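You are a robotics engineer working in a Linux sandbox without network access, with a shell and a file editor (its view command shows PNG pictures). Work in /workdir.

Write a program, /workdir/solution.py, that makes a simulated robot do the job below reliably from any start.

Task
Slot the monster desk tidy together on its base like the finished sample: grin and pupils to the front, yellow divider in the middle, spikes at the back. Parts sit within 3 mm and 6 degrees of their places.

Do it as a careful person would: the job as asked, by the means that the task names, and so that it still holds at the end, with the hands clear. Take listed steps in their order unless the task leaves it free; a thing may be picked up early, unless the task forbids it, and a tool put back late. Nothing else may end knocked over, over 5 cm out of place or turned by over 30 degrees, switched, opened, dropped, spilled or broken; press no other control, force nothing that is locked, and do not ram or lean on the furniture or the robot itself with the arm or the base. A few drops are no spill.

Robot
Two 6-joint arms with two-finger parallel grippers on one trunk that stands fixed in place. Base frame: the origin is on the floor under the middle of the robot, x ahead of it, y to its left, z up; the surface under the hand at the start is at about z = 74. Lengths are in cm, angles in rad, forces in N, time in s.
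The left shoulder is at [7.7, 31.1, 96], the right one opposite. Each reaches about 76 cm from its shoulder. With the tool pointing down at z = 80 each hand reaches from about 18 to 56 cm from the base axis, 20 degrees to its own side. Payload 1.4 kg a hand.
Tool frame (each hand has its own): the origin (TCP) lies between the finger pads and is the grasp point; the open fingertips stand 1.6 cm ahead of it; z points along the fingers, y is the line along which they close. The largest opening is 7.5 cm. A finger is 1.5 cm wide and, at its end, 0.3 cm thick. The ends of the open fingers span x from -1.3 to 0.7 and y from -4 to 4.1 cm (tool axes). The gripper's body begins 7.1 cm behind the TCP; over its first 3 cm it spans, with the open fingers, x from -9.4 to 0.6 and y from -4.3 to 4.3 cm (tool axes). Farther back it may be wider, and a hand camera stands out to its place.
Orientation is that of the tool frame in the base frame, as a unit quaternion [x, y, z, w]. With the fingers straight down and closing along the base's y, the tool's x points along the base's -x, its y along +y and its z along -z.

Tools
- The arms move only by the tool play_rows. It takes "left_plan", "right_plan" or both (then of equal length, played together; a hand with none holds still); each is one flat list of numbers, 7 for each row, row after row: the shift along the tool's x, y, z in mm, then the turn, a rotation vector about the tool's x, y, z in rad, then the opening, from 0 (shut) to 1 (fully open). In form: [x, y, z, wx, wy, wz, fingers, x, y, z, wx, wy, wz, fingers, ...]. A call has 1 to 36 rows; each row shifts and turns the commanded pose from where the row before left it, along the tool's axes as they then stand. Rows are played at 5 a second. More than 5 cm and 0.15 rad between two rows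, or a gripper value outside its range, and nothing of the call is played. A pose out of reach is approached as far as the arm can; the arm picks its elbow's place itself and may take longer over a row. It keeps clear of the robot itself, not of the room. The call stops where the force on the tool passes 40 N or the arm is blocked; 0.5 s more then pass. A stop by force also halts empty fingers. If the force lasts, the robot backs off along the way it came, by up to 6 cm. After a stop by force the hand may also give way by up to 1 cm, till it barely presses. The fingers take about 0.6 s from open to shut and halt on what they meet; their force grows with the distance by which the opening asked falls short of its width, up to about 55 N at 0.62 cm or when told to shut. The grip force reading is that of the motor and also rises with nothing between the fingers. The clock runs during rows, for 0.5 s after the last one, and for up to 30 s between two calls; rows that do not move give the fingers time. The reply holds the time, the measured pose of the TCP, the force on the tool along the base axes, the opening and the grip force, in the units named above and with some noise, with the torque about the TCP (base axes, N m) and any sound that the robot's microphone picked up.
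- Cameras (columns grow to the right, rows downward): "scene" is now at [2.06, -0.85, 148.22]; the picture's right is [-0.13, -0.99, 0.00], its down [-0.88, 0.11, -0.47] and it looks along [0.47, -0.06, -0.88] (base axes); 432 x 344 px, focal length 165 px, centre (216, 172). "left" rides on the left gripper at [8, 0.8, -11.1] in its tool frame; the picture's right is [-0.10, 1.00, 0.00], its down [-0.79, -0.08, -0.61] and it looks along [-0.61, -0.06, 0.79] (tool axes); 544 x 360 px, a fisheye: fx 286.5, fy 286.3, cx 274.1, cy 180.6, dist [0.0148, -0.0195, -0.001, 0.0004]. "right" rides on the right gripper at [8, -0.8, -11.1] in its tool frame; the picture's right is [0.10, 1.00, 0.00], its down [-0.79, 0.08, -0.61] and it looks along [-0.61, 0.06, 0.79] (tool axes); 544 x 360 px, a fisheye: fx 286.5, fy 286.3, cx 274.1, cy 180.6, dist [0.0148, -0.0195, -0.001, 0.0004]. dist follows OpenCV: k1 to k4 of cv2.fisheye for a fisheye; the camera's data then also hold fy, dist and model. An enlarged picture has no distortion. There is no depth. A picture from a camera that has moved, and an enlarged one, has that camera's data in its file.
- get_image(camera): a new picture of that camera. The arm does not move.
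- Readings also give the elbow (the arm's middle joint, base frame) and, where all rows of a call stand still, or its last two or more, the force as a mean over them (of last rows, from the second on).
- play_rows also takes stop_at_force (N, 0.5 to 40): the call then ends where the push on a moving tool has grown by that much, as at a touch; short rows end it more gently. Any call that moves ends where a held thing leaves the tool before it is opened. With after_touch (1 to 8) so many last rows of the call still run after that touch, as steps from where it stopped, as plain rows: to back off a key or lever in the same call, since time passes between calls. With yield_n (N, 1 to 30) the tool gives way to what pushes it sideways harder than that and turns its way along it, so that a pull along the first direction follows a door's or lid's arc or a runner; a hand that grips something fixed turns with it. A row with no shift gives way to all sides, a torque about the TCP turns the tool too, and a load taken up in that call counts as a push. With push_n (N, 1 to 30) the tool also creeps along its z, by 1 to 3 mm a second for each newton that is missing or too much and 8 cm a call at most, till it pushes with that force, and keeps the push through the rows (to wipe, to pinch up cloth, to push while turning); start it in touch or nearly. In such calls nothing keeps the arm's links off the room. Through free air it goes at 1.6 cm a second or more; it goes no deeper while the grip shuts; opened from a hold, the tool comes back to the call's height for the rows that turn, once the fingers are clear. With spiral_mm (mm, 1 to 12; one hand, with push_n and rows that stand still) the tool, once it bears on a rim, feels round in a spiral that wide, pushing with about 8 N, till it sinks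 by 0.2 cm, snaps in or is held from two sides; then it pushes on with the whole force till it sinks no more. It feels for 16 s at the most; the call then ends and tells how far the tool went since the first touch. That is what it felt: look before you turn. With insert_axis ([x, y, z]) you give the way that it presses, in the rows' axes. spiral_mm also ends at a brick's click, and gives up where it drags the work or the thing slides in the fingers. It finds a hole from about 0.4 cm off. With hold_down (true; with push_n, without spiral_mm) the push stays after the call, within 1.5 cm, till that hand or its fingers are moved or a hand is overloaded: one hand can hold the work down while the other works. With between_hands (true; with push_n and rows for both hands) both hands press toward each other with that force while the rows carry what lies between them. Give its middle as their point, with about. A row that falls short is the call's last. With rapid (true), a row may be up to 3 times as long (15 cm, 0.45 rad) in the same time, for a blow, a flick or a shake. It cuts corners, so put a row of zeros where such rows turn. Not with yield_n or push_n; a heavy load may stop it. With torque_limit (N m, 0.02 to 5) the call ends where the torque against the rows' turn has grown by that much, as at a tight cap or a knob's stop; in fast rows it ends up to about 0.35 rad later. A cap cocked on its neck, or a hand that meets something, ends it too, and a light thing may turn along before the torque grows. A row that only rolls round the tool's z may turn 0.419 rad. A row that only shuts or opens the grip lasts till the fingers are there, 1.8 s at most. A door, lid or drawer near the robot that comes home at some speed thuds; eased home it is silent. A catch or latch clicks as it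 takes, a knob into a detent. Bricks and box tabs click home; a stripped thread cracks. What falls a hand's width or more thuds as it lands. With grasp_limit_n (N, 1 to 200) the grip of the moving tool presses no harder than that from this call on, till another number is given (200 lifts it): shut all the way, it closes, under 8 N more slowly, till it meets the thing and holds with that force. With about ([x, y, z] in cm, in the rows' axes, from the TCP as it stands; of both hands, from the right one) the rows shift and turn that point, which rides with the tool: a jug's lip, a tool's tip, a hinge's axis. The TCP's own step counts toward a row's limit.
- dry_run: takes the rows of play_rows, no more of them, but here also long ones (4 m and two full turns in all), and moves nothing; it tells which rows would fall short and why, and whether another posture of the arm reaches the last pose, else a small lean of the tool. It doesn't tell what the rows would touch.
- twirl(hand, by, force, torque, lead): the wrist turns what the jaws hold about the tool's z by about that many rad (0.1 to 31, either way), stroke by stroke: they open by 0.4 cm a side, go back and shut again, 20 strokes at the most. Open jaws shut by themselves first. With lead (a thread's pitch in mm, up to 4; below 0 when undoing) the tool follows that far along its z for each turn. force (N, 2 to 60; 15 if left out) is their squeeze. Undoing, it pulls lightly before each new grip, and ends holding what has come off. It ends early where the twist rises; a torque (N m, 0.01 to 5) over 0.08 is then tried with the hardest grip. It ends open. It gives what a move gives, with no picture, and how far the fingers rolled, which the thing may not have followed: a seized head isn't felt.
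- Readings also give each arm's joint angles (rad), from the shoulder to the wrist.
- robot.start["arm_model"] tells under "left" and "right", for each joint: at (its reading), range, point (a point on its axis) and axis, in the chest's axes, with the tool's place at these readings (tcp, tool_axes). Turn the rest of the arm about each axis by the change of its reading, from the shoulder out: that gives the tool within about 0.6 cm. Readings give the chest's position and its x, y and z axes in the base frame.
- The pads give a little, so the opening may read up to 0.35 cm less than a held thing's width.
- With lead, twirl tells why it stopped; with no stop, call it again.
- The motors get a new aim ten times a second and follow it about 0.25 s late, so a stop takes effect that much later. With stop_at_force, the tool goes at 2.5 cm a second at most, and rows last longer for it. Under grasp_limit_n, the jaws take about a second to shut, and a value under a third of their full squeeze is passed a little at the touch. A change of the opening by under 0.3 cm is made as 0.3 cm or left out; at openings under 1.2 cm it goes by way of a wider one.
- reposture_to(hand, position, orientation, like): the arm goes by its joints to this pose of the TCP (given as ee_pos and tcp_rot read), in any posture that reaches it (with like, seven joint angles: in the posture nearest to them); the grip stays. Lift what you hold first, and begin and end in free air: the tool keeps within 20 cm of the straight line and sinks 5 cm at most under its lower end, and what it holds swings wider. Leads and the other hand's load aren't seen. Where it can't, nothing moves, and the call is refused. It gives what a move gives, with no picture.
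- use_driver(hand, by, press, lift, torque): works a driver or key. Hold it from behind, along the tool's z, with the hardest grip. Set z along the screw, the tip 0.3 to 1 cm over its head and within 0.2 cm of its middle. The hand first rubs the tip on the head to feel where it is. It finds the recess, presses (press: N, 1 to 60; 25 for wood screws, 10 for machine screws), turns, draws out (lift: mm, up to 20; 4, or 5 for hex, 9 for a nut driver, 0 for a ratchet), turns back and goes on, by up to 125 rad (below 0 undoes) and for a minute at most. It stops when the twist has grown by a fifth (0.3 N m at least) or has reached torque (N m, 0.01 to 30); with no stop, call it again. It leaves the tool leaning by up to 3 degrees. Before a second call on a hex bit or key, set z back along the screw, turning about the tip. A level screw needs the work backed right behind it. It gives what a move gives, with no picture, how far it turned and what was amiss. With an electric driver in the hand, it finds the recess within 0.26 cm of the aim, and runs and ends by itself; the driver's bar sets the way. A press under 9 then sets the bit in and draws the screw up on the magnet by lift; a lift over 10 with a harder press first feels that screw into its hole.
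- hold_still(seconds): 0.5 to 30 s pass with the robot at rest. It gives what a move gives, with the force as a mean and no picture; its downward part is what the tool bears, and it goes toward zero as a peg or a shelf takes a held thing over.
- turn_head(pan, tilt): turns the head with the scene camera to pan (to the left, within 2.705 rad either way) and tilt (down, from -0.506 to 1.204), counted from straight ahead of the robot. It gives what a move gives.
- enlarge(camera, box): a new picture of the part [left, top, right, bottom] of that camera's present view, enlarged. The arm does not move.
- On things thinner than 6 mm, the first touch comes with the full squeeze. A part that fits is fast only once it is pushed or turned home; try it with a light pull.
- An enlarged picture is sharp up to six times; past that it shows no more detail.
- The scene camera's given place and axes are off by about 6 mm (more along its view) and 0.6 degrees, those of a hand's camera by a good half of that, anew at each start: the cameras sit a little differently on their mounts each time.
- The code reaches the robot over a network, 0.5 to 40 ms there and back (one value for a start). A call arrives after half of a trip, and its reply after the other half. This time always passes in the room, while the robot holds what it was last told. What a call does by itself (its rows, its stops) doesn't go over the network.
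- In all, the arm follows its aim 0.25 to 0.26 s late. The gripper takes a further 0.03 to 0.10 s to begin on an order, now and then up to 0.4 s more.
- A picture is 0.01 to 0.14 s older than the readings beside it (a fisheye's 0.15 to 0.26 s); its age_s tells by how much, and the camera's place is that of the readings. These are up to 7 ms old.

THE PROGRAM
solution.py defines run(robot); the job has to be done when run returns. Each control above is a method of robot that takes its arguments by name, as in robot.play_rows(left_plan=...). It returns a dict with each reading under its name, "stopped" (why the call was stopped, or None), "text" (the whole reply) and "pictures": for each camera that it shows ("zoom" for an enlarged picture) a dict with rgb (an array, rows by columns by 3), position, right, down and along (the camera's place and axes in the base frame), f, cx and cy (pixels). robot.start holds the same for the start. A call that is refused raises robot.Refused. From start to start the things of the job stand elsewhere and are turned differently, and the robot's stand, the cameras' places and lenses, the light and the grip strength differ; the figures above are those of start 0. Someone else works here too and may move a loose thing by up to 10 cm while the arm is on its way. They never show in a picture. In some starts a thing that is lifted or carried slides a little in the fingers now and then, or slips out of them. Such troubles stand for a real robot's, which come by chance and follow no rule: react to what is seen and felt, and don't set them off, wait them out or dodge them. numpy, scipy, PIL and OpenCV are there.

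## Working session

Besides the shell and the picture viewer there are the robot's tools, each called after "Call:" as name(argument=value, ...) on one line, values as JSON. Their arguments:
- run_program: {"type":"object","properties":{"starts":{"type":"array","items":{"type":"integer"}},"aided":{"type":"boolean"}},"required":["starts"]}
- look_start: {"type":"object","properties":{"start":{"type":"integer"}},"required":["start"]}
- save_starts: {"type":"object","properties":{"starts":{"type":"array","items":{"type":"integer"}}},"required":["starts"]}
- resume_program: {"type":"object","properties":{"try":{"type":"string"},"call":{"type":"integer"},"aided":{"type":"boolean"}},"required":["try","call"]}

Start 0 reads:
t: 0.0
left_ee_pos: [26.1, 46.77, 101.64]
left_tcp_rot: [-0.001, 1.0, 0.007, 0.0]
left_wrist_force: [-0.5, 0.5, 0.2]
left_wrist_torque: [0.0, -0.01, 0.02]
left_grip_width: 7.51
left_gripper_force: 0.0
left_joint angles: [-0.593, 0.093, 0.0, 1.583, 1.457, 1.583, -0.592]
left_elbow: [9.71, 32.49, 122.3]
right_ee_pos: [26.58, -46.16, 99.52]
right_tcp_rot: [0.002, 1.0, -0.006, 0.001]
right_wrist_force: [-1.2, 0.6, -1.1]
right_wrist_torque: [-0.01, 0.01, 0.03]
right_grip_width: 7.51
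right_gripper_force: 0.1
right_joint angles: [-0.569, 0.089, 0.0, 1.672, 1.372, 1.58, -0.567]
right_elbow: [9.7, -32.29, 122.31]
chest position: [0.02, -0.01, 96.0]
chest axes: [[1.0, 0.0, 0.0], [0.0, 1.0, 0.0], [0.0, 0.0, 1.0]]
head pan, tilt: [-0.127, 1.08]
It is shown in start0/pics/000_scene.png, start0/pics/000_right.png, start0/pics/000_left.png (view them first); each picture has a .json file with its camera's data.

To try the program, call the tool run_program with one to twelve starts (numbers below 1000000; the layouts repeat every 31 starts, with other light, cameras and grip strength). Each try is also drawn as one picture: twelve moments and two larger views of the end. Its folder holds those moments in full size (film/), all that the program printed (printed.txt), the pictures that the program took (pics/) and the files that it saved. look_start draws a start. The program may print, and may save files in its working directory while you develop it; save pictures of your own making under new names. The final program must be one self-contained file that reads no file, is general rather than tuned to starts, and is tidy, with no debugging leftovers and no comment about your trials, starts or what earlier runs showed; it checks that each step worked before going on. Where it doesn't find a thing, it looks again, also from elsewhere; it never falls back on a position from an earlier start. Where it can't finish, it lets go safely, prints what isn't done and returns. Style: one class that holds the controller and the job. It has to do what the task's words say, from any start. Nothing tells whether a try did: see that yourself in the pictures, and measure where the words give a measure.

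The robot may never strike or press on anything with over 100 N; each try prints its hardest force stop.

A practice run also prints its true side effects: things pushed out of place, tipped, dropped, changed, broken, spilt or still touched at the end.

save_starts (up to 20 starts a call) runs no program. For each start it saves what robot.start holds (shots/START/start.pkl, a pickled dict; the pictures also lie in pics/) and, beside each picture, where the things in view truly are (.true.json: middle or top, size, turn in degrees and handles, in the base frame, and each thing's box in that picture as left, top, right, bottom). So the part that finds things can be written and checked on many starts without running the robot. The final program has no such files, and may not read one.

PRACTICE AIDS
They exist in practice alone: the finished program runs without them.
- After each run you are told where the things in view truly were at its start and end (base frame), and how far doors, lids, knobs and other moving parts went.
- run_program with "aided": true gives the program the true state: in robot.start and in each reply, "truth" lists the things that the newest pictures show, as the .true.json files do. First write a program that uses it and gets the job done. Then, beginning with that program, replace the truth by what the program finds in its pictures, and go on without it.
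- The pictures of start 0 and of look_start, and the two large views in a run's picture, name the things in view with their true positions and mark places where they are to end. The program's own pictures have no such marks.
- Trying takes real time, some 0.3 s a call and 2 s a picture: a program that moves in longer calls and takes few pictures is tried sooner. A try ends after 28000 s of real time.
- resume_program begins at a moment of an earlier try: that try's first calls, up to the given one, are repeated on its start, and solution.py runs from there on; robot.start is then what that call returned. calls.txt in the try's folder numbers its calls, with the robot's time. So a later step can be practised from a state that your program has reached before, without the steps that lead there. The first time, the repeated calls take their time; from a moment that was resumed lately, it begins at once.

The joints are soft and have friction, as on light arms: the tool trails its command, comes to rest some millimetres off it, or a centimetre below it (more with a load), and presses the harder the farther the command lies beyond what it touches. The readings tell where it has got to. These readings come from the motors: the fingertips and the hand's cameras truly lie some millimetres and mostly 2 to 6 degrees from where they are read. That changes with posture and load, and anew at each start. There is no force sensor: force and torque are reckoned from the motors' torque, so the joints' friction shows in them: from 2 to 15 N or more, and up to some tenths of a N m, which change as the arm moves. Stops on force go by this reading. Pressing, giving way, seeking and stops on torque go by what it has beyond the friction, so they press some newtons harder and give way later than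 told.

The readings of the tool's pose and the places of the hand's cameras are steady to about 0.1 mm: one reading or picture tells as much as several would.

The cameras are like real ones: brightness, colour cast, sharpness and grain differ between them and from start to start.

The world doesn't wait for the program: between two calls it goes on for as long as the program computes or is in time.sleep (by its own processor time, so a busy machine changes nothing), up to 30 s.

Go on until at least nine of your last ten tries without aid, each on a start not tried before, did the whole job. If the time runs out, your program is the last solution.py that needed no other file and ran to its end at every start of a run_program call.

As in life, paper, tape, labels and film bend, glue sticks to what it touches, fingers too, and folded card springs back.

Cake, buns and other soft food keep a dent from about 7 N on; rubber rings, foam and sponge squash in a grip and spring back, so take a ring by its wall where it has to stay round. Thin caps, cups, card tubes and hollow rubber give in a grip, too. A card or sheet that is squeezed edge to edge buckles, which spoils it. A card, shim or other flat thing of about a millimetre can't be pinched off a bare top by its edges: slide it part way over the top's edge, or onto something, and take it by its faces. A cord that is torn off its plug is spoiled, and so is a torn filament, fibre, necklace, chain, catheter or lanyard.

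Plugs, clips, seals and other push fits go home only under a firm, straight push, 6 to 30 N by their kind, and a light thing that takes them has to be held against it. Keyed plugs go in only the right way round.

```bash
cd /workdir; ls -laR . | head -50; cat start0/pics/*.json; nproc; free -g; python3 --version
```

```text
.:
total 16
drwxr-xr-x  4 agent agent 4096 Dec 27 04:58 .
drwxr-xr-x 22 root  root  4096 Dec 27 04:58 ..
drwxr-xr-x  2 agent agent 4096 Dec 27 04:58 pics
drwxr-xr-x  3 agent agent 4096 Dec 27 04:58 start0

./pics:
total 8
drwxr-xr-x 2 agent agent 4096 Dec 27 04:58 .
drwxr-xr-x 4 agent agent 4096 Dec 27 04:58 ..

./start0:
total 12
drwxr-xr-x 3 agent agent 4096 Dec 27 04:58 .
drwxr-xr-x 4 agent agent 4096 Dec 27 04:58 ..
drwxr-xr-x 2 agent agent 4096 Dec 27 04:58 pics

./start0/pics:
total 800
drwxr-xr-x 2 agent agent   4096 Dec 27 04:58 .
drwxr-xr-x 3 agent agent   4096 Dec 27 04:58 ..
-rw-r--r-- 1 agent agent    271 Jan  1  1970 000_left.json
-rw-r--r-- 1 agent agent 289351 Jan  1  1970 000_left.png
-rw-r--r-- 1 agent agent    273 Jan  1  1970 000_right.json
-rw-r--r-- 1 agent agent 294704 Jan  1  1970 000_right.png
-rw-r--r-- 1 agent agent    195 Jan  1  1970 000_scene.json
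-rw-r--r-- 1 agent agent 210459 Jan  1  1970 000_scene.png
{"position": [18.01, 47.32, 112.8], "right": [0.0953, 0.9953, 0.0163], "down": [0.7863, -0.0853, 0.612], "along": [0.6104, -0.0455, -0.7908], "f": 286.5, "cx": 274.1, "cy": 180.6, "fy": 286.3, "dist": [0.0148, -0.0195, -0.001, 0.0004], "model": "fisheye", "age_s": 0.237}{"position": [18.48, -46.71, 110.56], "right": [-0.0947, 0.9954, -0.0108], "down": [0.7851, 0.0814, 0.614], "along": [0.6122, 0.0497, -0.7892], "f": 286.5, "cx": 274.1, "cy": 180.6, "fy": 286.3, "dist": [0.0148, -0.0195, -0.001, 0.0004], "model": "fisheye", "age_s": 0.237}{"position": [2.06, -0.85, 148.22], "right": [-0.1262, -0.992, 0.0], "down": [-0.8751, 0.1113, -0.4709], "along": [0.4672, -0.0594, -0.8822], "f": 164.9, "cx": 216.0, "cy": 172.0, "age_s": 0.028}2
               total        used        free      shared  buff/cache   available
Mem:               3           0           3           0           0           3
Swap:              0           0           0
Python 3.13.15
```

View /workdir/start0/pics/000_scene.png

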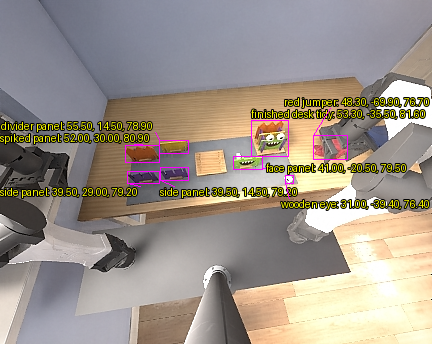

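View /workdir/start0/pics/000_right.png

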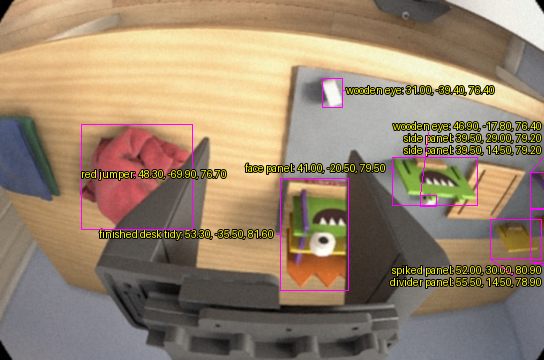

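View /workdir/start0/pics/000_left.png

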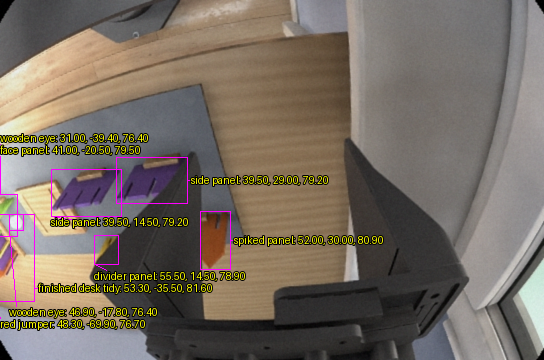

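Call:
save_starts(starts=[0,1,2,3,4,5,6,7,8,9,10,11,12,13,14,15,16,17,18,19])

```text
shots/0: start.pkl, pics/000_scene.true.json, pics/000_right.true.json, pics/000_left.true.json
shots/1: start.pkl, pics/000_scene.true.json, pics/000_right.true.json, pics/000_left.true.json
shots/2: start.pkl, pics/000_scene.true.json, pics/000_right.true.json, pics/000_left.true.json
shots/3: start.pkl, pics/000_scene.true.json, pics/000_right.true.json, pics/000_left.true.json
shots/4: start.pkl, pics/000_scene.true.json, pics/000_right.true.json, pics/000_left.true.json
shots/5: start.pkl, pics/000_scene.true.json, pics/000_right.true.json, pics/000_left.true.json
shots/6: start.pkl, pics/000_scene.true.json, pics/000_right.true.json, pics/000_left.true.json
shots/7: start.pkl, pics/000_scene.true.json, pics/000_right.true.json, pics/000_left.true.json
shots/8: start.pkl, pics/000_scene.true.json, pics/000_right.true.json, pics/000_left.true.json
shots/9: start.pkl, pics/000_scene.true.json, pics/000_right.true.json, pics/000_left.true.json
shots/10: start.pkl, pics/000_scene.true.json, pics/000_right.true.json, pics/000_left.true.json
shots/11: start.pkl, pics/000_scene.true.json, pics/000_right.true.json, pics/000_left.true.json
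shots/12: start.pkl, pics/000_scene.true.json, pics/000_right.true.json, pics/000_left.true.json
shots/13: start.pkl, pics/000_scene.true.json, pics/000_right.true.json, pics/000_left.true.json
shots/14: start.pkl, pics/000_scene.true.json, pics/000_right.true.json, pics/000_left.true.json
shots/15: start.pkl, pics/000_scene.true.json, pics/000_right.true.json, pics/000_left.true.json
shots/16: start.pkl, pics/000_scene.true.json, pics/000_right.true.json, pics/000_left.true.json
shots/17: start.pkl, pics/000_scene.true.json, pics/000_right.true.json, pics/000_left.true.json
shots/18: start.pkl, pics/000_scene.true.json, pics/000_right.true.json, pics/000_left.true.json
shots/19: start.pkl, pics/000_scene.true.json, pics/000_right.true.json, pics/000_left.true.json
```

Call:
look_start(start=1)

```text
t: 0.0
left_ee_pos: [30.85, 13.31, 96.68]
left_tcp_rot: [-0.001, 1.0, 0.002, 0.004]
left_wrist_force: [0.1, 0.5, -1.4]
left_wrist_torque: [-0.03, -0.02, 0.0]
left_grip_width: 7.5
left_gripper_force: 0.1
left_joint angles: [0.522, 0.243, 0.0, 1.604, 1.29, 1.578, 0.524]
left_elbow: [13.19, 25.79, 121.6]
right_ee_pos: [35.02, -18.28, 96.66]
right_tcp_rot: [0.001, 1.0, 0.004, 0.0]
right_wrist_force: [0.4, -1.6, -0.2]
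right_wrist_torque: [-0.03, 0.0, 0.03]
right_grip_width: 7.5
right_gripper_force: 0.0
right_joint angles: [0.333, 0.312, 0.0, 1.515, 1.311, 1.564, 0.335]
right_elbow: [15.61, -26.72, 121.1]
chest position: [0.02, -0.02, 96.02]
chest axes: [[1.0, 0.0, 0.0], [0.0, 1.0, 0.0], [0.0, 0.0, 1.0]]
head pan, tilt: [-0.021, 1.028]
pictures: runs/002_start1/pics/000_scene.png, runs/002_start1/pics/000_right.png, runs/002_start1/pics/000_left.png
```

```bash
cd /workdir; cat shots/0/pics/000_scene.true.json; echo; python3 -c "
import pickle
s=pickle.load(open('shots/0/start.pkl','rb'))
for k,v in s.items():
    if k=='pictures':
        for c,p in v.items():
            print(c,{kk:(vv.shape if kk=='rgb' else vv) for kk,vv in p.items()})
    else: print(k,repr(v))
"; pip list 2>/dev/null
```

```text
{"time_s": 0.0, "things": [{"name": "side panel", "centre": [39.5, 14.5, 79.2], "size": [11.2, 0.6, 8.7], "yaw": -90.0, "tilt": 0, "foot_top_z": [74.9, 83.6], "box": [160, 167, 188, 180]}, {"name": "side panel", "centre": [39.5, 29.0, 79.2], "size": [11.2, 0.6, 8.7], "yaw": -90.0, "tilt": 0, "foot_top_z": [74.9, 83.6], "box": [127, 171, 159, 183]}, {"name": "spiked panel", "centre": [52.0, 30.0, 80.9], "size": [13.2, 0.6, 12.0], "yaw": -90.0, "tilt": 0, "foot_top_z": [74.9, 86.9], "box": [125, 145, 159, 162]}, {"name": "divider panel", "centre": [55.5, 14.5, 78.9], "size": [13.2, 0.6, 8.0], "yaw": -90.0, "tilt": 0, "foot_top_z": [74.9, 82.9], "box": [159, 140, 188, 153]}, {"name": "face panel", "centre": [41.0, -20.5, 79.5], "size": [13.2, 0.6, 9.2], "yaw": -90.0, "tilt": 0, "foot_top_z": [74.9, 84.1], "box": [233, 156, 262, 169]}, {"name": "wooden eye", "centre": [31.0, -39.4, 76.4], "size": [3.4, 1.6, 3.0], "yaw": -152.0, "tilt": 0, "foot_top_z": [74.9, 77.9], "box": [285, 175, 293,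 183]}, {"name": "wooden eye", "centre": [46.9, -17.8, 76.4], "size": [3.4, 1.6, 3.0], "yaw": 0.0, "tilt": 0, "foot_top_z": [74.9, 77.9]}, {"name": "finished desk tidy", "centre": [53.3, -35.5, 81.6], "size": [15.0, 13.6, 13.4], "yaw": -90.0, "tilt": 0, "foot_top_z": [74.9, 88.3], "box": [251, 120, 288, 156]}, {"name": "red jumper", "centre": [48.3, -69.9, 76.7], "corners": [[39.0, -68.1, 76.5], [53.2, -81.4, 75.2], [58.0, -73.3, 74.1], [43.9, -58.7, 75.0]], "top_z": 83.2, "own_corners": [[49.2, -60.6, 74.5], [53.5, -81.1, 74.2], [47.2, -72.0, 74.1], [46.0, -70.7, 74.1]], "lies_open": 0.15, "neck": [55.5, -72.4, 74.2], "box": [313, 135, 347, 159]}]}
stopped None
text 't: 0.0\nleft_ee_pos: [26.1, 46.77, 101.64]\nleft_tcp_rot: [-0.001, 1.0, 0.007, 0.0]\nleft_wrist_force: [-0.5, 0.5, 0.2]\nleft_wrist_torque: [0.0, -0.01, 0.02]\nleft_grip_width: 7.51\nleft_gripper_force: 0.0\nleft_joint angles: [-0.593, 0.093, 0.0, 1.583, 1.457, 1.583, -0.592]\nleft_elbow: [9.71, 32.49, 122.3]\nright_ee_pos: [26.58, -46.16, 99.52]\nright_tcp_rot: [0.002, 1.0, -0.006, 0.001]\nright_wrist_force: [-1.2, 0.6, -1.1]\nright_wrist_torque: [-0.01, 0.01, 0.03]\nright_grip_width: 7.51\nright_gripper_force: 0.1\nright_joint angles: [-0.569, 0.089, 0.0, 1.672, 1.372, 1.58, -0.567]\nright_elbow: [9.7, -32.29, 122.31]\nchest position: [0.02, -0.01, 96.0]\nchest axes: [[1.0, 0.0, 0.0], [0.0, 1.0, 0.0], [0.0, 0.0, 1.0]]\nhead pan, tilt: [-0.127, 1.08]'
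t 0.0
left_ee_pos [26.1, 46.77, 101.64]
left_tcp_rot [-0.001, 1.0, 0.007, 0.0]
left_wrist_force [-0.5, 0.5, 0.2]
left_wrist_torque [0.0, -0.01, 0.02]
left_grip_width 7.51
left_gripper_force 0.0
left_joint angles [-0.593, 0.093, 0.0, 1.583, 1.457, 1.583, -0.592]
left_elbow [9.71, 32.49, 122.3]
right_ee_pos [26.58, -46.16, 99.52]
right_tcp_rot [0.002, 1.0, -0.006, 0.001]
right_wrist_force [-1.2, 0.6, -1.1]
right_wrist_torque [-0.01, 0.01, 0.03]
right_grip_width 7.51
right_gripper_force 0.1
right_joint angles [-0.569, 0.089, 0.0, 1.672, 1.372, 1.58, -0.567]
right_elbow [9.7, -32.29, 122.31]
chest position [0.02, -0.01, 96.0]
chest axes [[1.0, 0.0, 0.0], [0.0, 1.0, 0.0], [0.0, 0.0, 1.0]]
head pan, tilt [-0.127, 1.08]
scene {'position': array([  2.06,  -0.85, 148.22]), 'right': array([-0.1262, -0.992 ,  0.    ]), 'down': array([-0.8751,  0.1113, -0.4709]), 'along': array([ 0.4672, -0.0594, -0.8822]), 'f': 164.9, 'cx': 216.0, 'cy': 172.0, 'age_s': 0.028, 'rgb': (344, 432, 3)}
right {'position': array([ 18.48, -46.71, 110.56]), 'right': array([-0.0947,  0.9954, -0.0108]), 'down': array([0.7851, 0.0814, 0.614 ]), 'along': array([ 0.6122,  0.0497, -0.7892]), 'f': 286.5, 'cx': 274.1, 'cy': 180.6, 'fy': 286.3, 'dist': array([ 0.0148, -0.0195, -0.001 ,  0.0004]), 'model': 'fisheye', 'age_s': 0.237, 'rgb': (360, 544, 3)}
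left {'position': array([ 18.01,  47.32, 112.8 ]), 'right': array([0.0953, 0.9953, 0.0163]), 'down': array([ 0.7863, -0.0853,  0.612 ]), 'along': array([ 0.6104, -0.0455, -0.7908]), 'f': 286.5, 'cx': 274.1, 'cy': 180.6, 'fy': 286.3, 'dist': array([ 0.0148, -0.0195, -0.001 ,  0.0004]), 'model': 'fisheye', 'age_s': 0.237, 'rgb': (360, 544, 3)}
arm_model {'left': {'at': [-0.59341, 0.09338, 0.0, 1.58249, 1.45752, 1.58249, -0.59149], 'range': [[-2.58309, 3.01942], [-1.53589, 2.05949], [0.0, 0.0], [0.03491, 3.05433], [-1.53589, 1.53589], [0.03491, 3.10669], [-2.05949, 2.05949]], 'point': [[6.0, 30.0, -4.09], [7.66, 31.12, 0.0], [7.66, 31.12, 0.0], [9.7, 32.49, 26.29], [30.42, 46.47, 29.68], [33.74, 48.72, 22.32], [30.47, 46.56, 18.76]], 'axis': [[0.0, 0.0, -1.0], [-0.5593, 0.829, 0.0], [0.0, 0.0, 0.0], [-0.5593, 0.829, 0.0], [-0.5593, 0.829, 0.0], [0.829, 0.5592, 0.0082], [-0.0003, -0.0143, 0.9999]], 'slides': [False, False, False, False, False, False, False], 'tcp': [26.07, 46.74, 5.66], 'tool_axes': [[-1.0, -0.002, -0.0003], [-0.002, 0.9999, 0.0143], [0.0003, 0.0143, -0.9999]]}, 'right': {'at': [-0.56915, 0.08884, 0.0, 1.67203, 1.37235, 1.58005, -0.56636], 'range': [[-2.58309, 3.01942], [-1.53589, 2.05949], [0.0, 0.0], [0.03491, 3.05433], [-1.53589, 1.53589], [0.03491, 3.10669], [-2.05949, 2.05949]], 'point': [[6.0, -30.0, -4.09], [7.69, -31.08, 0.0], [7.69, -31.08, 0.0], [9.66, -32.34, 26.3], [30.88, -45.91, 27.56], [34.26, -48.08, 20.19], [30.94, -45.99, 16.63]], 'axis': [[0.0, 0.0, 1.0], [0.5389, 0.8424, 0.0], [0.0, 0.0, 0.0], [0.5389, 0.8424, 0.0], [0.5389, 0.8424, 0.0], [-0.8424, 0.5388, -0.0085], [0.0022, -0.0124, -0.9999]], 'slides': [False, False, False, False, False, False, False], 'tcp': [26.57, -46.14, 3.52], 'tool_axes': [[-1.0, 0.0027, -0.0022], [0.0028, 0.9999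, -0.0124], [0.0022, -0.0124, -0.9999]]}}
```

View /workdir/runs/002_start1/pics/000_scene.png

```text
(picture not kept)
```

View /workdir/runs/002_start1/pics/000_right.png

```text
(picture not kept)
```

```bash
cd /workdir; cat > tab.py <<'E'
import json,glob,pickle,sys
for s in range(int(sys.argv[1]),int(sys.argv[2])):
    seen={}
    for c in ['scene','left','right']:
        d=json.load(open(f'shots/{s}/pics/000_{c}.true.json'))
        for t in d['things']:
            seen[(t['name'],tuple(t['centre']))]=t
    st=pickle.load(open(f'shots/{s}/start.pkl','rb'))
    print('---',s,st['left_ee_pos'],st['right_ee_pos'],st['head pan, tilt'],st['chest position'])
    for k,t in sorted(seen.items()):
        print('   ',k[0],k[1],t.get('size'),t.get('yaw'),t.get('tilt'),t.get('foot_top_z'),[x for x in t if x not in('name','centre','size','yaw','tilt','foot_top_z','box')] if 'jumper' not in k[0] else '')
E
python3 tab.py 0 8; python3 -c "
import numpy,scipy,cv2,PIL
print(numpy.__version__,scipy.__version__,cv2.__version__,PIL.__version__)
import matplotlib"
```

```text
--- 0 [26.1, 46.77, 101.64] [26.58, -46.16, 99.52] [-0.127, 1.08] [0.02, -0.01, 96.0]
    divider panel (55.5, 14.5, 78.9) [13.2, 0.6, 8.0] -90.0 0 [74.9, 82.9] []
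    face panel (41.0, -20.5, 79.5) [13.2, 0.6, 9.2] -90.0 0 [74.9, 84.1] []
    finished desk tidy (53.3, -35.5, 81.6) [15.0, 13.6, 13.4] -90.0 0 [74.9, 88.3] []
    red jumper (48.3, -69.9, 76.7) None None None None 
    side panel (39.5, 14.5, 79.2) [11.2, 0.6, 8.7] -90.0 0 [74.9, 83.6] []
    side panel (39.5, 29.0, 79.2) [11.2, 0.6, 8.7] -90.0 0 [74.9, 83.6] []
    spiked panel (52.0, 30.0, 80.9) [13.2, 0.6, 12.0] -90.0 0 [74.9, 86.9] []
    wooden eye (31.0, -39.4, 76.4) [3.4, 1.6, 3.0] -152.0 0 [74.9, 77.9] []
    wooden eye (46.9, -17.8, 76.4) [3.4, 1.6, 3.0] 0.0 0 [74.9, 77.9] []
--- 1 [30.85, 13.31, 96.68] [35.02, -18.28, 96.66] [-0.021, 1.028] [0.02, -0.02, 96.02]
    desk tidy base (45.5, -3.0, 75.6) [15.0, 13.6, 1.4] -90.0 0 [74.9, 76.3] []
    desk tidy project board (44.5, -3.0, 75.4) [82.0, 32.0, 2.9] -90.0 0 [74.0, 76.9] []
    divider panel (55.5, 14.5, 78.9) [13.2, 0.6, 8.0] -90.0 0 [74.9, 82.9] []
    face panel (41.0, -20.5, 79.5) [13.2, 0.6, 9.2] -90.0 0 [74.9, 84.1] []
    finished desk tidy (53.3, -35.5, 81.6) [15.0, 13.6, 13.4] -90.0 0 [74.9, 88.3] []
    side panel (39.5, 14.5, 79.2) [11.2, 0.6, 8.7] -90.0 0 [74.9, 83.6] []
    side panel (39.5, 29.0, 79.2) [11.2, 0.6, 8.7] -90.0 0 [74.9, 83.6] []
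    spiked panel (52.0, 30.0, 80.9) [13.2, 0.6, 12.0] -90.0 0 [74.9, 86.9] []
    wooden eye (35.6, -38.8, 76.4) [3.4, 1.6, 3.0] -65.0 0 [74.9, 77.9] []
    wooden eye (55.1, -19.3, 76.4) [3.4, 1.6, 3.0] 51.0 0 [74.9, 77.9] []
--- 2 [25.37, 46.95, 96.56] [27.0, -45.54, 96.51] [-0.037, 0.888] [-0.01, -0.01, 96.01]
    divider panel (55.5, 14.5, 78.9) [13.2, 0.6, 8.0] -90.0 0 [74.9, 82.9] []
    face panel (41.0, -20.5, 79.5) [13.2, 0.6, 9.2] -90.0 0 [74.9, 84.1] []
    finished desk tidy (53.3, -35.5, 81.6) [15.0, 13.6, 13.4] -90.0 0 [74.9, 88.3] []
    red jumper (48.3, -69.9, 76.7) None None None None 
    side panel (39.5, 14.5, 79.2) [11.2, 0.6, 8.7] -90.0 0 [74.9, 83.6] []
    side panel (39.5, 29.0, 79.2) [11.2, 0.6, 8.7] -90.0 0 [74.9, 83.6] []
    spiked panel (52.0, 30.0, 80.9) [13.2, 0.6, 12.0] -90.0 0 [74.9, 86.9] []
    wooden eye (33.6, -13.4, 76.4) [3.4, 1.6, 3.0] 159.0 0 [74.9, 77.9] []
    wooden eye (49.9, -15.7, 76.4) [3.4, 1.6, 3.0] 85.0 0 [74.9, 77.9] []
--- 3 [25.19, 47.58, 96.57] [31.19, -10.65, 96.74] [0.086, 1.066] [0.0, 0.0, 96.02]
    desk tidy base (50.5, 2.0, 75.6) [15.0, 13.6, 1.4] -90.0 0 [74.9, 76.3] []
    desk tidy project board (49.5, 2.0, 75.4) [82.0, 32.0, 2.9] -90.0 0 [74.0, 76.9] []
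    divider panel (60.5, 19.5, 78.9) [13.2, 0.6, 8.0] -90.0 0 [74.9, 82.9] []
    face panel (46.0, -15.5, 79.5) [13.2, 0.6, 9.2] -90.0 0 [74.9, 84.1] []
    finished desk tidy (58.3, -30.5, 81.6) [15.0, 13.6, 13.4] -90.0 0 [74.9, 88.3] []
    side panel (44.5, 19.5, 79.2) [11.2, 0.6, 8.7] -90.0 0 [74.9, 83.6] []
    side panel (44.5, 34.0, 79.2) [11.2, 0.6, 8.7] -90.0 0 [74.9, 83.6] []
    spiked panel (57.0, 35.0, 80.9) [13.2, 0.6, 12.0] -90.0 0 [74.9, 86.9] []
    wooden eye (34.5, -22.7, 76.4) [3.4, 1.6, 3.0] -122.0 0 [74.9, 77.9] []
    wooden eye (41.1, -27.7, 76.4) [3.4, 1.6, 3.0] 61.0 0 [74.9, 77.9] []
--- 4 [20.57, 51.6, 96.66] [29.98, -39.68, 96.46] [0.037, 1.073] [0.0, -0.0, 96.0]
    divider panel (60.5, 29.5, 78.9) [13.2, 0.6, 8.0] -90.0 0 [74.9, 82.9] []
    face panel (46.0, -5.5, 79.5) [13.2, 0.6, 9.2] -90.0 0 [74.9, 84.1] []
    finished desk tidy (58.3, -20.5, 81.6) [15.0, 13.6, 13.4] -90.0 0 [74.9, 88.3] []
    red jumper (53.3, -54.9, 76.7) None None None None 
    side panel (44.5, 29.5, 79.2) [11.2, 0.6, 8.7] -90.0 0 [74.9, 83.6] []
    side panel (44.5, 44.0, 79.2) [11.2, 0.6, 8.7] -90.0 0 [74.9, 83.6] []
    spiked panel (57.0, 45.0, 80.9) [13.2, 0.6, 12.0] -90.0 0 [74.9, 86.9] []
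    wooden eye (38.6, -34.9, 75.5) [3.4, 1.6, 3.0] 82.0 180 [74.0, 77.0] []
    wooden eye (50.9, -5.1, 76.4) [3.4, 1.6, 3.0] -131.0 0 [74.9, 77.9] []
--- 5 [31.68, 10.51, 96.73] [34.57, -19.04, 96.69] [-0.138, 1.04] [0.0, 0.0, 96.01]
    desk tidy base (45.5, -8.0, 75.6) [15.0, 13.6, 1.4] -90.0 0 [74.9, 76.3] []
    desk tidy project board (44.5, -8.0, 75.4) [82.0, 32.0, 2.9] -90.0 0 [74.0, 76.9] []
    divider panel (55.5, 9.5, 78.9) [13.2, 0.6, 8.0] -90.0 0 [74.9, 82.9] []
    face panel (41.0, -25.5, 79.5) [13.2, 0.6, 9.2] -90.0 0 [74.9, 84.1] []
    finished desk tidy (53.3, -40.5, 81.6) [15.0, 13.6, 13.4] -90.0 0 [74.9, 88.3] []
    side panel (39.5, 9.5, 79.2) [11.2, 0.6, 8.7] -90.0 0 [74.9, 83.6] []
    side panel (39.5, 24.0, 79.2) [11.2, 0.6, 8.7] -90.0 0 [74.9, 83.6] []
    spiked panel (52.0, 25.0, 80.9) [13.2, 0.6, 12.0] -90.0 0 [74.9, 86.9] []
    wooden eye (29.1, -43.8, 76.4) [3.4, 1.6, 3.0] 18.0 0 [74.9, 77.9] []
    wooden eye (31.0, -26.3, 76.4) [3.4, 1.6, 3.0] 121.0 0 [74.9, 77.9] []
--- 6 [25.67, 46.65, 96.53] [30.46, -13.51, 96.68] [0.044, 0.922] [0.0, 0.01, 96.0]
    desk tidy base (50.5, 2.0, 75.6) [15.0, 13.6, 1.4] -90.0 0 [74.9, 76.3] []
    desk tidy project board (49.5, 2.0, 75.4) [82.0, 32.0, 2.9] -90.0 0 [74.0, 76.9] []
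    divider panel (60.5, 19.5, 78.9) [13.2, 0.6, 8.0] -90.0 0 [74.9, 82.9] []
    face panel (46.0, -15.5, 79.5) [13.2, 0.6, 9.2] -90.0 0 [74.9, 84.1] []
    finished desk tidy (58.3, -30.5, 81.6) [15.0, 13.6, 13.4] -90.0 0 [74.9, 88.3] []
    side panel (44.5, 19.5, 79.2) [11.2, 0.6, 8.7] -90.0 0 [74.9, 83.6] []
    side panel (44.5, 34.0, 79.2) [11.2, 0.6, 8.7] -90.0 0 [74.9, 83.6] []
    spiked panel (57.0, 35.0, 80.9) [13.2, 0.6, 12.0] -90.0 0 [74.9, 86.9] []
    wooden eye (36.8, -17.5, 76.4) [3.4, 1.6, 3.0] -74.0 0 [74.9, 77.9] []
    wooden eye (40.3, -36.9, 76.4) [3.4, 1.6, 3.0] -153.0 0 [74.9, 77.9] []
--- 7 [31.78, 23.38, 96.64] [27.04, -3.07, 96.73] [0.14, 1.054] [0.01, -0.01, 96.01]
    desk tidy base (40.5, 12.0, 75.6) [15.0, 13.6, 1.4] -90.0 0 [74.9, 76.3] []
    desk tidy project board (39.5, 12.0, 75.4) [82.0, 32.0, 2.9] -90.0 0 [74.0, 76.9] []
    divider panel (50.5, 29.5, 78.9) [13.2, 0.6, 8.0] -90.0 0 [74.9, 82.9] []
    face panel (36.0, -5.5, 79.5) [13.2, 0.6, 9.2] -90.0 0 [74.9, 84.1] []
    finished desk tidy (48.3, -20.5, 81.6) [15.0, 13.6, 13.4] -90.0 0 [74.9, 88.3] []
    side panel (34.5, 29.5, 79.2) [11.2, 0.6, 8.7] -90.0 0 [74.9, 83.6] []
    side panel (34.5, 44.0, 79.2) [11.2, 0.6, 8.7] -90.0 0 [74.9, 83.6] []
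    spiked panel (47.0, 45.0, 80.9) [13.2, 0.6, 12.0] -90.0 0 [74.9, 86.9] []
    wooden eye (22.7, -30.4, 74.8) [3.4, 1.6, 3.0] -30.0 90 [74.0, 75.6] []
    wooden eye (26.1, 5.9, 76.4) [3.4, 1.6, 3.0] -109.0 0 [74.9, 77.9] []
2.3.5 1.16.1 4.12.0 12.3.0Traceback (most recent call last):
  File "<string>", line 4, in <module>
    import matplotlib
ModuleNotFoundError: No module named 'matplotlib'
```

Call:
save_starts(starts=[20,21,22,23,24,25,26,27,28,29,30])

```text
shots/20: start.pkl, pics/000_scene.true.json, pics/000_right.true.json, pics/000_left.true.json
shots/21: start.pkl, pics/000_scene.true.json, pics/000_right.true.json, pics/000_left.true.json
shots/22: start.pkl, pics/000_scene.true.json, pics/000_right.true.json, pics/000_left.true.json
shots/23: start.pkl, pics/000_scene.true.json, pics/000_right.true.json, pics/000_left.true.json
shots/24: start.pkl, pics/000_scene.true.json, pics/000_right.true.json, pics/000_left.true.json
shots/25: start.pkl, pics/000_scene.true.json, pics/000_right.true.json, pics/000_left.true.json
shots/26: start.pkl, pics/000_scene.true.json, pics/000_right.true.json, pics/000_left.true.json
shots/27: start.pkl, pics/000_scene.true.json, pics/000_right.true.json, pics/000_left.true.json
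shots/28: start.pkl, pics/000_scene.true.json, pics/000_right.true.json, pics/000_left.true.json
shots/29: start.pkl, pics/000_scene.true.json, pics/000_right.true.json, pics/000_left.true.json
shots/30: start.pkl, pics/000_scene.true.json, pics/000_right.true.json, pics/000_left.true.json
```

```bash
cd /workdir; cat > tab2.py <<'E'
import json,glob,pickle,sys
import numpy as np
for s in range(31):
    seen={}
    for c in ['scene','left','right']:
        d=json.load(open(f'shots/{s}/pics/000_{c}.true.json'))
        for t in d['things']:
            seen[(t['name'],tuple(t['centre']))]=t
    st=pickle.load(open(f'shots/{s}/start.pkl','rb'))
    f=[t for k,t in seen.items() if k[0]=='face panel']
    ref=np.array(f[0]['centre'][:2])+[4.5,17.5]
    out=f"{s} base {ref} yaw {f[0]['yaw']} z {f[0]['foot_top_z'][0]} "
    for k,t in sorted(seen.items()):
        rel=np.round(np.array(k[1][:2])-ref,1)
        if k[0]=='wooden eye': out+=f" eye{rel.tolist()} z{t['centre'][2]} yaw{t['yaw']} tilt{t['tilt']};"
        elif k[0] in ('divider panel','spiked panel','side panel','finished desk tidy','face panel','desk tidy base','desk tidy project board'):
            exp={'divider panel':[[10,17.5]],'spiked panel':[[6.5,33]],'side panel':[[-6,17.5],[-6,32]],'finished desk tidy':[[7.8,-32.5]],'face panel':[[-4.5,-17.5]],'desk tidy base':[[0,0]],'desk tidy project board':[[-1,0]]}[k[0]]
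            if rel.tolist() not in exp or t['yaw']!=-90: out+=f" !!{k[0]} {rel} {t['yaw']}"
        else: out+=' '+k[0]
    print(out)
E
python3 tab2.py
```

```text
0 base [45.5 -3. ] yaw -90.0 z 74.9  red jumper eye[-14.5, -36.4] z76.4 yaw-152.0 tilt0; eye[1.4, -14.8] z76.4 yaw0.0 tilt0;
1 base [45.5 -3. ] yaw -90.0 z 74.9  eye[-9.9, -35.8] z76.4 yaw-65.0 tilt0; eye[9.6, -16.3] z76.4 yaw51.0 tilt0;
2 base [45.5 -3. ] yaw -90.0 z 74.9  red jumper eye[-11.9, -10.4] z76.4 yaw159.0 tilt0; eye[4.4, -12.7] z76.4 yaw85.0 tilt0;
3 base [50.5  2. ] yaw -90.0 z 74.9  eye[-16.0, -24.7] z76.4 yaw-122.0 tilt0; eye[-9.4, -29.7] z76.4 yaw61.0 tilt0;
4 base [50.5 12. ] yaw -90.0 z 74.9  red jumper eye[-11.9, -46.9] z75.5 yaw82.0 tilt180; eye[0.4, -17.1] z76.4 yaw-131.0 tilt0;
5 base [45.5 -8. ] yaw -90.0 z 74.9  eye[-16.4, -35.8] z76.4 yaw18.0 tilt0; eye[-14.5, -18.3] z76.4 yaw121.0 tilt0;
6 base [50.5  2. ] yaw -90.0 z 74.9  eye[-13.7, -19.5] z76.4 yaw-74.0 tilt0; eye[-10.2, -38.9] z76.4 yaw-153.0 tilt0;
7 base [40.5 12. ] yaw -90.0 z 74.9  eye[-17.8, -42.4] z74.8 yaw-30.0 tilt90; eye[-14.4, -6.1] z76.4 yaw-109.0 tilt0;
8 base [45.5  2. ] yaw -90.0 z 74.9  red jumper eye[-5.5, -40.8] z76.4 yaw-91.0 tilt0; eye[3.5, -17.7] z76.4 yaw-130.0 tilt0;
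9 base [45.5 -3. ] yaw -90.0 z 74.9  eye[-11.8, -31.3] z76.4 yaw91.0 tilt0; eye[-5.7, -38.6] z76.4 yaw87.0 tilt0;
10 base [50.5 -3. ] yaw -90.0 z 74.9  eye[-1.9, -40.8] z76.4 yaw110.0 tilt0; eye[10.7, -6.5] z76.4 yaw130.0 tilt0;
11 base [45.5 -8. ] yaw -90.0 z 74.9  eye[-14.3, -17.7] z76.4 yaw164.0 tilt0; eye[-12.0, -12.7] z76.4 yaw-140.0 tilt0;
12 base [45.5 -8. ] yaw -90.0 z 74.9  eye[-20.5, -12.6] z74.8 yaw75.0 tilt90; eye[-16.5, -32.1] z76.4 yaw-5.0 tilt0;
13 base [50.5 12. ] yaw -90.0 z 74.9  red jumper eye[-13.4, -36.3] z76.4 yaw41.0 tilt0; eye[-7.4, -36.1] z76.4 yaw71.0 tilt0;
14 base [50.5 -3. ] yaw -90.0 z 74.9  eye[-16.6, -19.3] z76.4 yaw-43.0 tilt0; eye[-12.3, -40.2] z76.4 yaw-33.0 tilt0;
15 base [55.5 -8. ] yaw -90.0 z 74.9  eye[-3.5, -34.5] z76.4 yaw149.0 tilt0; eye[-3.0, -42.7] z75.5 yaw-4.0 tilt0;
16 base [50.5 -8. ] yaw -90.0 z 74.9  eye[-10.8, -7.2] z76.4 yaw98.0 tilt0; eye[-9.4, -43.0] z75.5 yaw114.0 tilt0;
17 base [50.5  7. ] yaw -90.0 z 74.9  red jumper eye[-5.1, -43.4] z74.8 yaw39.0 tilt90; eye[7.2, -13.8] z76.4 yaw-107.0 tilt0;
18 base [45.5 -3. ] yaw -90.0 z 74.9  eye[-19.9, -41.8] z74.8 yaw120.0 tilt90; eye[-12.2, -10.3] z76.4 yaw-123.0 tilt0;
19 base [45.5  2. ] yaw -90.0 z 74.9  eye[-16.2, -22.8] z76.4 yaw14.0 tilt0; eye[-11.2, -26.2] z76.4 yaw-80.0 tilt0;
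20 base [50.5 -3. ] yaw -90.0 z 74.9  red jumper eye[-13.9, -21.5] z76.4 yaw50.0 tilt0; eye[6.6, -20.2] z76.4 yaw-16.0 tilt0;
21 base [50.5  7. ] yaw -90.0 z 74.9  red jumper eye[-12.8, -40.2] z76.4 yaw171.0 tilt0; eye[12.5, -11.1] z76.4 yaw-84.0 tilt0;
22 base [55.5 -3. ] yaw -90.0 z 74.9  red jumper eye[-16.7, 2.0] z76.4 yaw139.0 tilt0; eye[-9.8, -10.9] z76.4 yaw171.0 tilt0;
23 base [45.5  2. ] yaw -90.0 z 74.9  eye[-15.4, -0.7] z76.4 yaw-123.0 tilt0; eye[-4.7, -37.3] z76.4 yaw126.0 tilt0;
24 base [45.5  7. ] yaw -90.0 z 74.9  red jumper eye[-10.9, -12.5] z76.4 yaw-21.0 tilt0; eye[2.6, -14.6] z76.4 yaw13.0 tilt0;
25 base [45.5 -3. ] yaw -90.0 z 74.9  red jumper eye[-10.9, -6.0] z76.4 yaw-106.0 tilt0; eye[8.5, -16.2] z76.4 yaw-97.0 tilt0;
26 base [45.5  7. ] yaw -90.0 z 74.9  eye[-7.7, -35.4] z76.4 yaw-54.0 tilt0; eye[-3.1, -33.0] z76.4 yaw-132.0 tilt0;
27 base [40.5  7. ] yaw -90.0 z 74.9  red jumper eye[-8.2, -20.2] z76.4 yaw-36.0 tilt0; eye[-7.9, -11.8] z76.4 yaw-149.0 tilt0;
28 base [50.5  2. ] yaw -90.0 z 74.9  red jumper eye[3.3, -20.2] z76.4 yaw-96.0 tilt0; eye[7.3, -10.9] z76.4 yaw105.0 tilt0;
29 base [45.5 -8. ] yaw -90.0 z 74.9  eye[-14.1, 0.2] z76.4 yaw-25.0 tilt0; eye[-12.7, -28.6] z76.4 yaw180.0 tilt0;
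30 base [45.5  7. ] yaw -90.0 z 74.9  eye[-12.3, -33.3] z76.4 yaw140.0 tilt0; eye[5.6, -18.0] z76.4 yaw-137.0 tilt0;
```

```bash
cd /workdir; cat > solution.py <<'E'
import numpy as np, cv2, pickle
def run(robot):
    print([m for m in dir(robot) if not m.startswith('_')])
    print(robot.start.get('truth'))
    for box in ([120,130,195,190],[185,135,245,183],[228,115,300,190],[246,116,294,160],[122,138,165,170],[152,134,195,165],[228,146,268,176],[122,160,195,190]):
        r=robot.enlarge(camera='scene',box=box)
        print(r['text'])
        print({k:(v.shape if k=='rgb' else v) for k,v in r['pictures']['zoom'].items()})
    r=robot.enlarge(camera='right',box=[260,160,380,300])
    print({k:(v.shape if k=='rgb' else v) for k,v in r['pictures']['zoom'].items()})
    r=robot.get_image(camera='right')
    print(r.keys(), r['text'])
E
```

```text
(no output)
```

Call:
run_program(starts=[0], aided=true)

```text
start 0: the program ran to its end; ended at 0 s after 10 calls; force stops 0; side effects: none; picture: runs/004_start0/film.png
truly, at the start (base frame, cm): side panel middle [39.5, 14.5, 79.2], turned -90.0 degrees; side panel middle [39.5, 29.0, 79.2], turned -90.0 degrees; spiked panel middle [52.0, 30.0, 80.9], turned -90.0 degrees; divider panel middle [55.5, 14.5, 78.9], turned -90.0 degrees; face panel middle [41.0, -20.5, 79.5], turned -90.0 degrees; wooden eye middle [31.0, -39.4, 76.4], turned -152.0 degrees; wooden eye middle [46.9, -17.8, 76.4], turned 0.0 degrees; finished desk tidy middle [53.3, -35.5, 81.6], turned -90.0 degrees; red jumper middle [48.3, -69.9, 76.7], its own corners (two of the hem, then the upper outer ends) [[49.2, -60.6, 74.5], [53.5, -81.1, 74.2], [47.2, -72.0, 74.1], [46.0, -70.7, 74.1]], the middle of its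 top edge [55.5, -72.4, 74.2], 15% lying open
truly, at the end (base frame, cm): side panel middle [39.5, 14.5, 79.2], turned -90.0 degrees; side panel middle [39.5, 29.0, 79.2], turned -90.0 degrees; spiked panel middle [52.0, 30.0, 80.9], turned -90.0 degrees; divider panel middle [55.5, 14.5, 78.9], turned -90.0 degrees; face panel middle [41.0, -20.5, 79.5], turned -90.0 degrees; wooden eye middle [31.0, -39.4, 76.4], turned -152.0 degrees; wooden eye middle [46.9, -17.8, 76.4], turned 0.0 degrees; finished desk tidy middle [53.3, -35.5, 81.6], turned -90.0 degrees; red jumper middle [48.3, -69.9, 76.7], its own corners (two of the hem, then the upper outer ends) [[49.2, -60.6, 74.5], [53.5, -81.1, 74.2], [47.2, -72.0, 74.1], [46.0, -70.7, 74.1]], the middle of its top edge [55.5, -72.4, 74.2], 15% lying open
551.4, 'cy': 240.8, 'age_s': 0.045, 'rgb': (344, 432, 3)}
7.17 times; it has an f, cx and cy of its own
{'position': array([  2.06,  -0.85, 148.22]), 'right': array([-0.1262, -0.992 ,  0.    ]), 'down': array([-0.8751,  0.1113, -0.4709]), 'along': array([ 0.4672, -0.0594, -0.8822]), 'f': 1182.0, 'cx': 223.2, 'cy': 265.2, 'age_s': 0.031, 'rgb': (344, 432, 3)}
4.59 times; it has an f, cx and cy of its own
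{'position': array([  2.06,  -0.85, 148.22]), 'right': array([-0.1262, -0.992 ,  0.    ]), 'down': array([-0.8751,  0.1113, -0.4709]), 'along': array([ 0.4672, -0.0594, -0.8822]), 'f': 756.5, 'cx': -4.2, 'cy': 261.4, 'age_s': 0.028, 'rgb': (344, 432, 3)}
7.82 times; it has an f, cx and cy of its own
{'position': array([  2.06,  -0.85, 148.22]), 'right': array([-0.1262, -0.992 ,  0.    ]), 'down': array([-0.8751,  0.1113, -0.4709]), 'along': array([ 0.4672, -0.0594, -0.8822]), 'f': 1289.5, 'cx': -206.2, 'cy': 437.8, 'age_s': 0.025, 'rgb': (344, 432, 3)}
10.05 times; it has an f, cx and cy of its own
{'position': array([  2.06,  -0.85, 148.22]), 'right': array([-0.1262, -0.992 ,  0.    ]), 'down': array([-0.8751,  0.1113, -0.4709]), 'along': array([ 0.4672, -0.0594, -0.8822]), 'f': 1657.0, 'cx': 944.4, 'cy': 352.8, 'age_s': 0.022, 'rgb': (344, 432, 3)}
10.05 times; it has an f, cx and cy of its own
{'position': array([  2.06,  -0.85, 148.22]), 'right': array([-0.1262, -0.992 ,  0.    ]), 'down': array([-0.8751,  0.1113, -0.4709]), 'along': array([ 0.4672, -0.0594, -0.8822]), 'f': 1657.0, 'cx': 643.0, 'cy': 398.0, 'age_s': 0.019, 'rgb': (344, 432, 3)}
10.80 times; it has an f, cx and cy of its own
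{'position': array([  2.06,  -0.85, 148.22]), 'right': array([-0.1262, -0.992 ,  0.    ]), 'down': array([-0.8751,  0.1113, -0.4709]), 'along': array([ 0.4672, -0.0594, -0.8822]), 'f': 1781.3, 'cx': -129.6, 'cy': 290.8, 'age_s': 0.015, 'rgb': (344, 432, 3)}
5.92 times; it has an f, cx and cy of its own
{'position': array([  2.06,  -0.85, 148.22]), 'right': array([-0.1262, -0.992 ,  0.    ]), 'down': array([-0.8751,  0.1113, -0.4709]), 'along': array([ 0.4672, -0.0594, -0.8822]), 'f': 976.0, 'cx': 556.3, 'cy': 154.2, 'age_s': 0.045, 'rgb': (344, 432, 3)}
{'position': array([ 18.48, -46.71, 110.56]), 'right': array([-0.0948,  0.9954, -0.011 ]), 'down': array([0.7851, 0.0816, 0.6139]), 'along': array([ 0.6121,  0.0496, -0.7893]), 'f': 1007.0, 'cx': 90.6, 'cy': 75.7, 'age_s': 0.251, 'rgb': (544, 544, 3)}
dict_keys(['stopped', 'text', 'taken', 'truth', 'pictures']) taken
```

```bash
cd /workdir; ls runs/004_start0 runs/004_start0/*/; head -c 3500 runs/004_start0/printed.txt; cat runs/004_start0/calls.txt; cat > montage.py <<'E'
import sys,cv2,numpy as np
def montage(ims,cols=3,scale=1.0):
    h=max(i.shape[0] for i in ims); w=max(i.shape[1] for i in ims)
    rows=(len(ims)+cols-1)//cols
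    M=np.zeros((rows*h,cols*w,3),np.uint8)
    for k,i in enumerate(ims):
        M[(k//cols)*h:(k//cols)*h+i.shape[0],(k%cols)*w:(k%cols)*w+i.shape[1]]=i
    if scale!=1: M=cv2.resize(M,None,fx=scale,fy=scale,interpolation=cv2.INTER_AREA if scale<1 else cv2.INTER_CUBIC)
    return M
if __name__=='__main__':
    out=sys.argv[1]; cols=int(sys.argv[2]); scale=float(sys.argv[3])
    ims=[]
    for f in sys.argv[4:]:
        i=cv2.imread(f); cv2.putText(i,f.split('/')[-1][:-4],(4,14),0,0.45,(0,255,255),1); ims.append(i)
    cv2.imwrite(out,montage(ims,cols,scale))
E
mkdir -p v; python3 montage.py v/m.png 3 1 runs/004_start0/pics/00[1-8]*.png
```

```text
runs/004_start0:
calls.txt
film
film.png
pics
printed.txt
solution.py

runs/004_start0/film/:
00_0s.png
01_0s.png
02_0s.png
03_0s.png
04_0s.png
05_0s.png
06_0s.png
07_0s.png
08_0s.png
09_0s.png
10_0s.png
11_0s.png

runs/004_start0/pics/:
000_left.json
000_left.png
000_right.json
000_right.png
000_scene.json
000_scene.png
001_zoom.json
001_zoom.png
002_zoom.json
002_zoom.png
003_zoom.json
003_zoom.png
004_zoom.json
004_zoom.png
005_zoom.json
005_zoom.png
006_zoom.json
006_zoom.png
007_zoom.json
007_zoom.png
008_zoom.json
008_zoom.png
009_zoom.json
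009_zoom.png
010_right.json
010_right.png
['Refused', 'start']
[{'name': 'side panel', 'centre': [39.5, 14.5, 79.2], 'size': [11.2, 0.6, 8.7], 'yaw': -90.0, 'tilt': 0, 'foot_top_z': [74.9, 83.6]}, {'name': 'side panel', 'centre': [39.5, 29.0, 79.2], 'size': [11.2, 0.6, 8.7], 'yaw': -90.0, 'tilt': 0, 'foot_top_z': [74.9, 83.6]}, {'name': 'spiked panel', 'centre': [52.0, 30.0, 80.9], 'size': [13.2, 0.6, 12.0], 'yaw': -90.0, 'tilt': 0, 'foot_top_z': [74.9, 86.9]}, {'name': 'divider panel', 'centre': [55.5, 14.5, 78.9], 'size': [13.2, 0.6, 8.0], 'yaw': -90.0, 'tilt': 0, 'foot_top_z': [74.9, 82.9]}, {'name': 'face panel', 'centre': [41.0, -20.5, 79.5], 'size': [13.2, 0.6, 9.2], 'yaw': -90.0, 'tilt': 0, 'foot_top_z': [74.9, 84.1]}, {'name': 'wooden eye', 'centre': [31.0, -39.4, 76.4], 'size': [3.4, 1.6, 3.0], 'yaw': -152.0, 'tilt': 0, 'foot_top_z': [74.9, 77.9]}, {'name': 'wooden eye', 'centre': [46.9, -17.8, 76.4], 'size': [3.4, 1.6, 3.0], 'yaw': 0.0, 'tilt': 0, 'foot_top_z': [74.9, 77.9]}, {'name': 'finished desk tidy', 'centre': [53.3, -35.5, 81.6], 'size': [15.0, 13.6, 13.4], 'yaw': -90.0, 'tilt': 0, 'foot_top_z': [74.9, 88.3]}, {'name': 'red jumper', 'centre': [48.3, -69.9, 76.7], 'corners': [[39.0, -68.1, 76.5], [53.2, -81.4, 75.2], [58.0, -73.3, 74.1], [43.9, -58.7, 75.0]], 'top_z': 83.2, 'own_corners': [[49.2, -60.6, 74.5], [53.5, -81.1, 74.2], [47.2, -72.0, 74.1], [46.0, -70.7, 74.1]], 'lies_open': 0.15, 'neck': [55.5, -72.4, 74.2]}]
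5.73 times; it has an f, cx and cy of its own
{'position': array([  2.06,  -0.85, 148.22]), 'right': array([-0.1262, -0.992 ,  0.    ]), 'down': array([-0.8751,  0.1113, -0.4709]), 'along': array([ 0.4672, -0.0594, -0.8822]), 'f': 945.6, 'cx': 551.4, 'cy': 240.8, 'age_s': 0.045, 'rgb': (344, 432, 3)}
7.17 times; it has an f, cx and cy of its own
{'position': array([  2.06,  -0.85, 148.22]), 'right': array([-0.1262, -0.992 ,  0.    ]), 'down': array([-0.8751,  0.1113, -0.4709]), 'along': array([ 0.4672, -0.0594, -0.8822]), 'f': 1182.0, 'cx': 223.2, 'cy': 265.2, 'age_s': 0.031, 'rgb': (344, 432, 3)}
4.59 times; it has an f, cx and cy of its own
{'position': array([  2.06,  -0.85, 148.22]), 'right': array([-0.1262, -0.992 ,  0.    ]), 'down': array([-0.8751,  0.1113, -0.4709]), 'along': array([ 0.4672, -0.0594, -0.8822]), 'f': 756.5, 'cx': -4.2, 'cy': 261.4, 'age_s': 0.028, 'rgb': (344, 432, 3)}
7.82 times; it has an f, cx and cy of its own
{'position': array([  2.06,  -0.85, 148.22]), 'right': array([-0.1262, -0.992 ,  0.    ]), 'down': array([-0.8751,  0.1113, -0.4709]), 'along': array([ 0.4672, -0.0594, -0.8822]), 'f': 1289.5, 'cx': -206.2, 'cy': 437.8, 'age_s': 0.025, 'rgb': (344, 432, 3)}
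10.05 times; it has an f, cx and cy of its own
{'position': array([  2.06,  -0.85, 148.22]), 'right': array([-0.1262, -0.992 ,  0.    ]), 'down': array([-0.8751,  0.1113, -0.4709]), 'along': array([ 0.4672, -0.0594, -0.8822]), 'f': 1657.0, 'cx': 944.4, 'cy': 352.8, 'age_s': 0.022, 'rgb': (344, 432, 3)}
10.05 times; it has an f, cx and cy of its own
{'position': array([  2.06,  -0.85, 148.22]), 'right': array([-0.1262, -0.992 ,  0.    ]), 'down': array([-0.8751,  0.1113, -0.4709]), 'along': array([ 0.4672, -0.0594, -0.8822]), 'f': 1657.0, 'cx': 643.0, 'cy': 398.0, 'age_s': 0.019, 'rgb': (344, 432, 3)}
10.80 times; it has an f, cx and cy of its own
{'position': array([  2.06,  -0.85, 148.22]), 'right': array([-0.1262, -0.992 ,  0.    ]), 'down': array([-0.8751,  0.1113, -0.4709]), 'along': array([ 0.4672, -0.0594, -0.8822]), 'f': 1781.3, 'cx': -129.6, 'cy': 2901 0.1 s enlarge
2 0.1 s enlarge
3 0.1 s enlarge
4 0.1 s enlarge
5 0.2 s enlarge
6 0.2 s enlarge
7 0.2 s enlarge
8 0.2 s enlarge
9 0.3 s enlarge
10 0.3 s get_image
```

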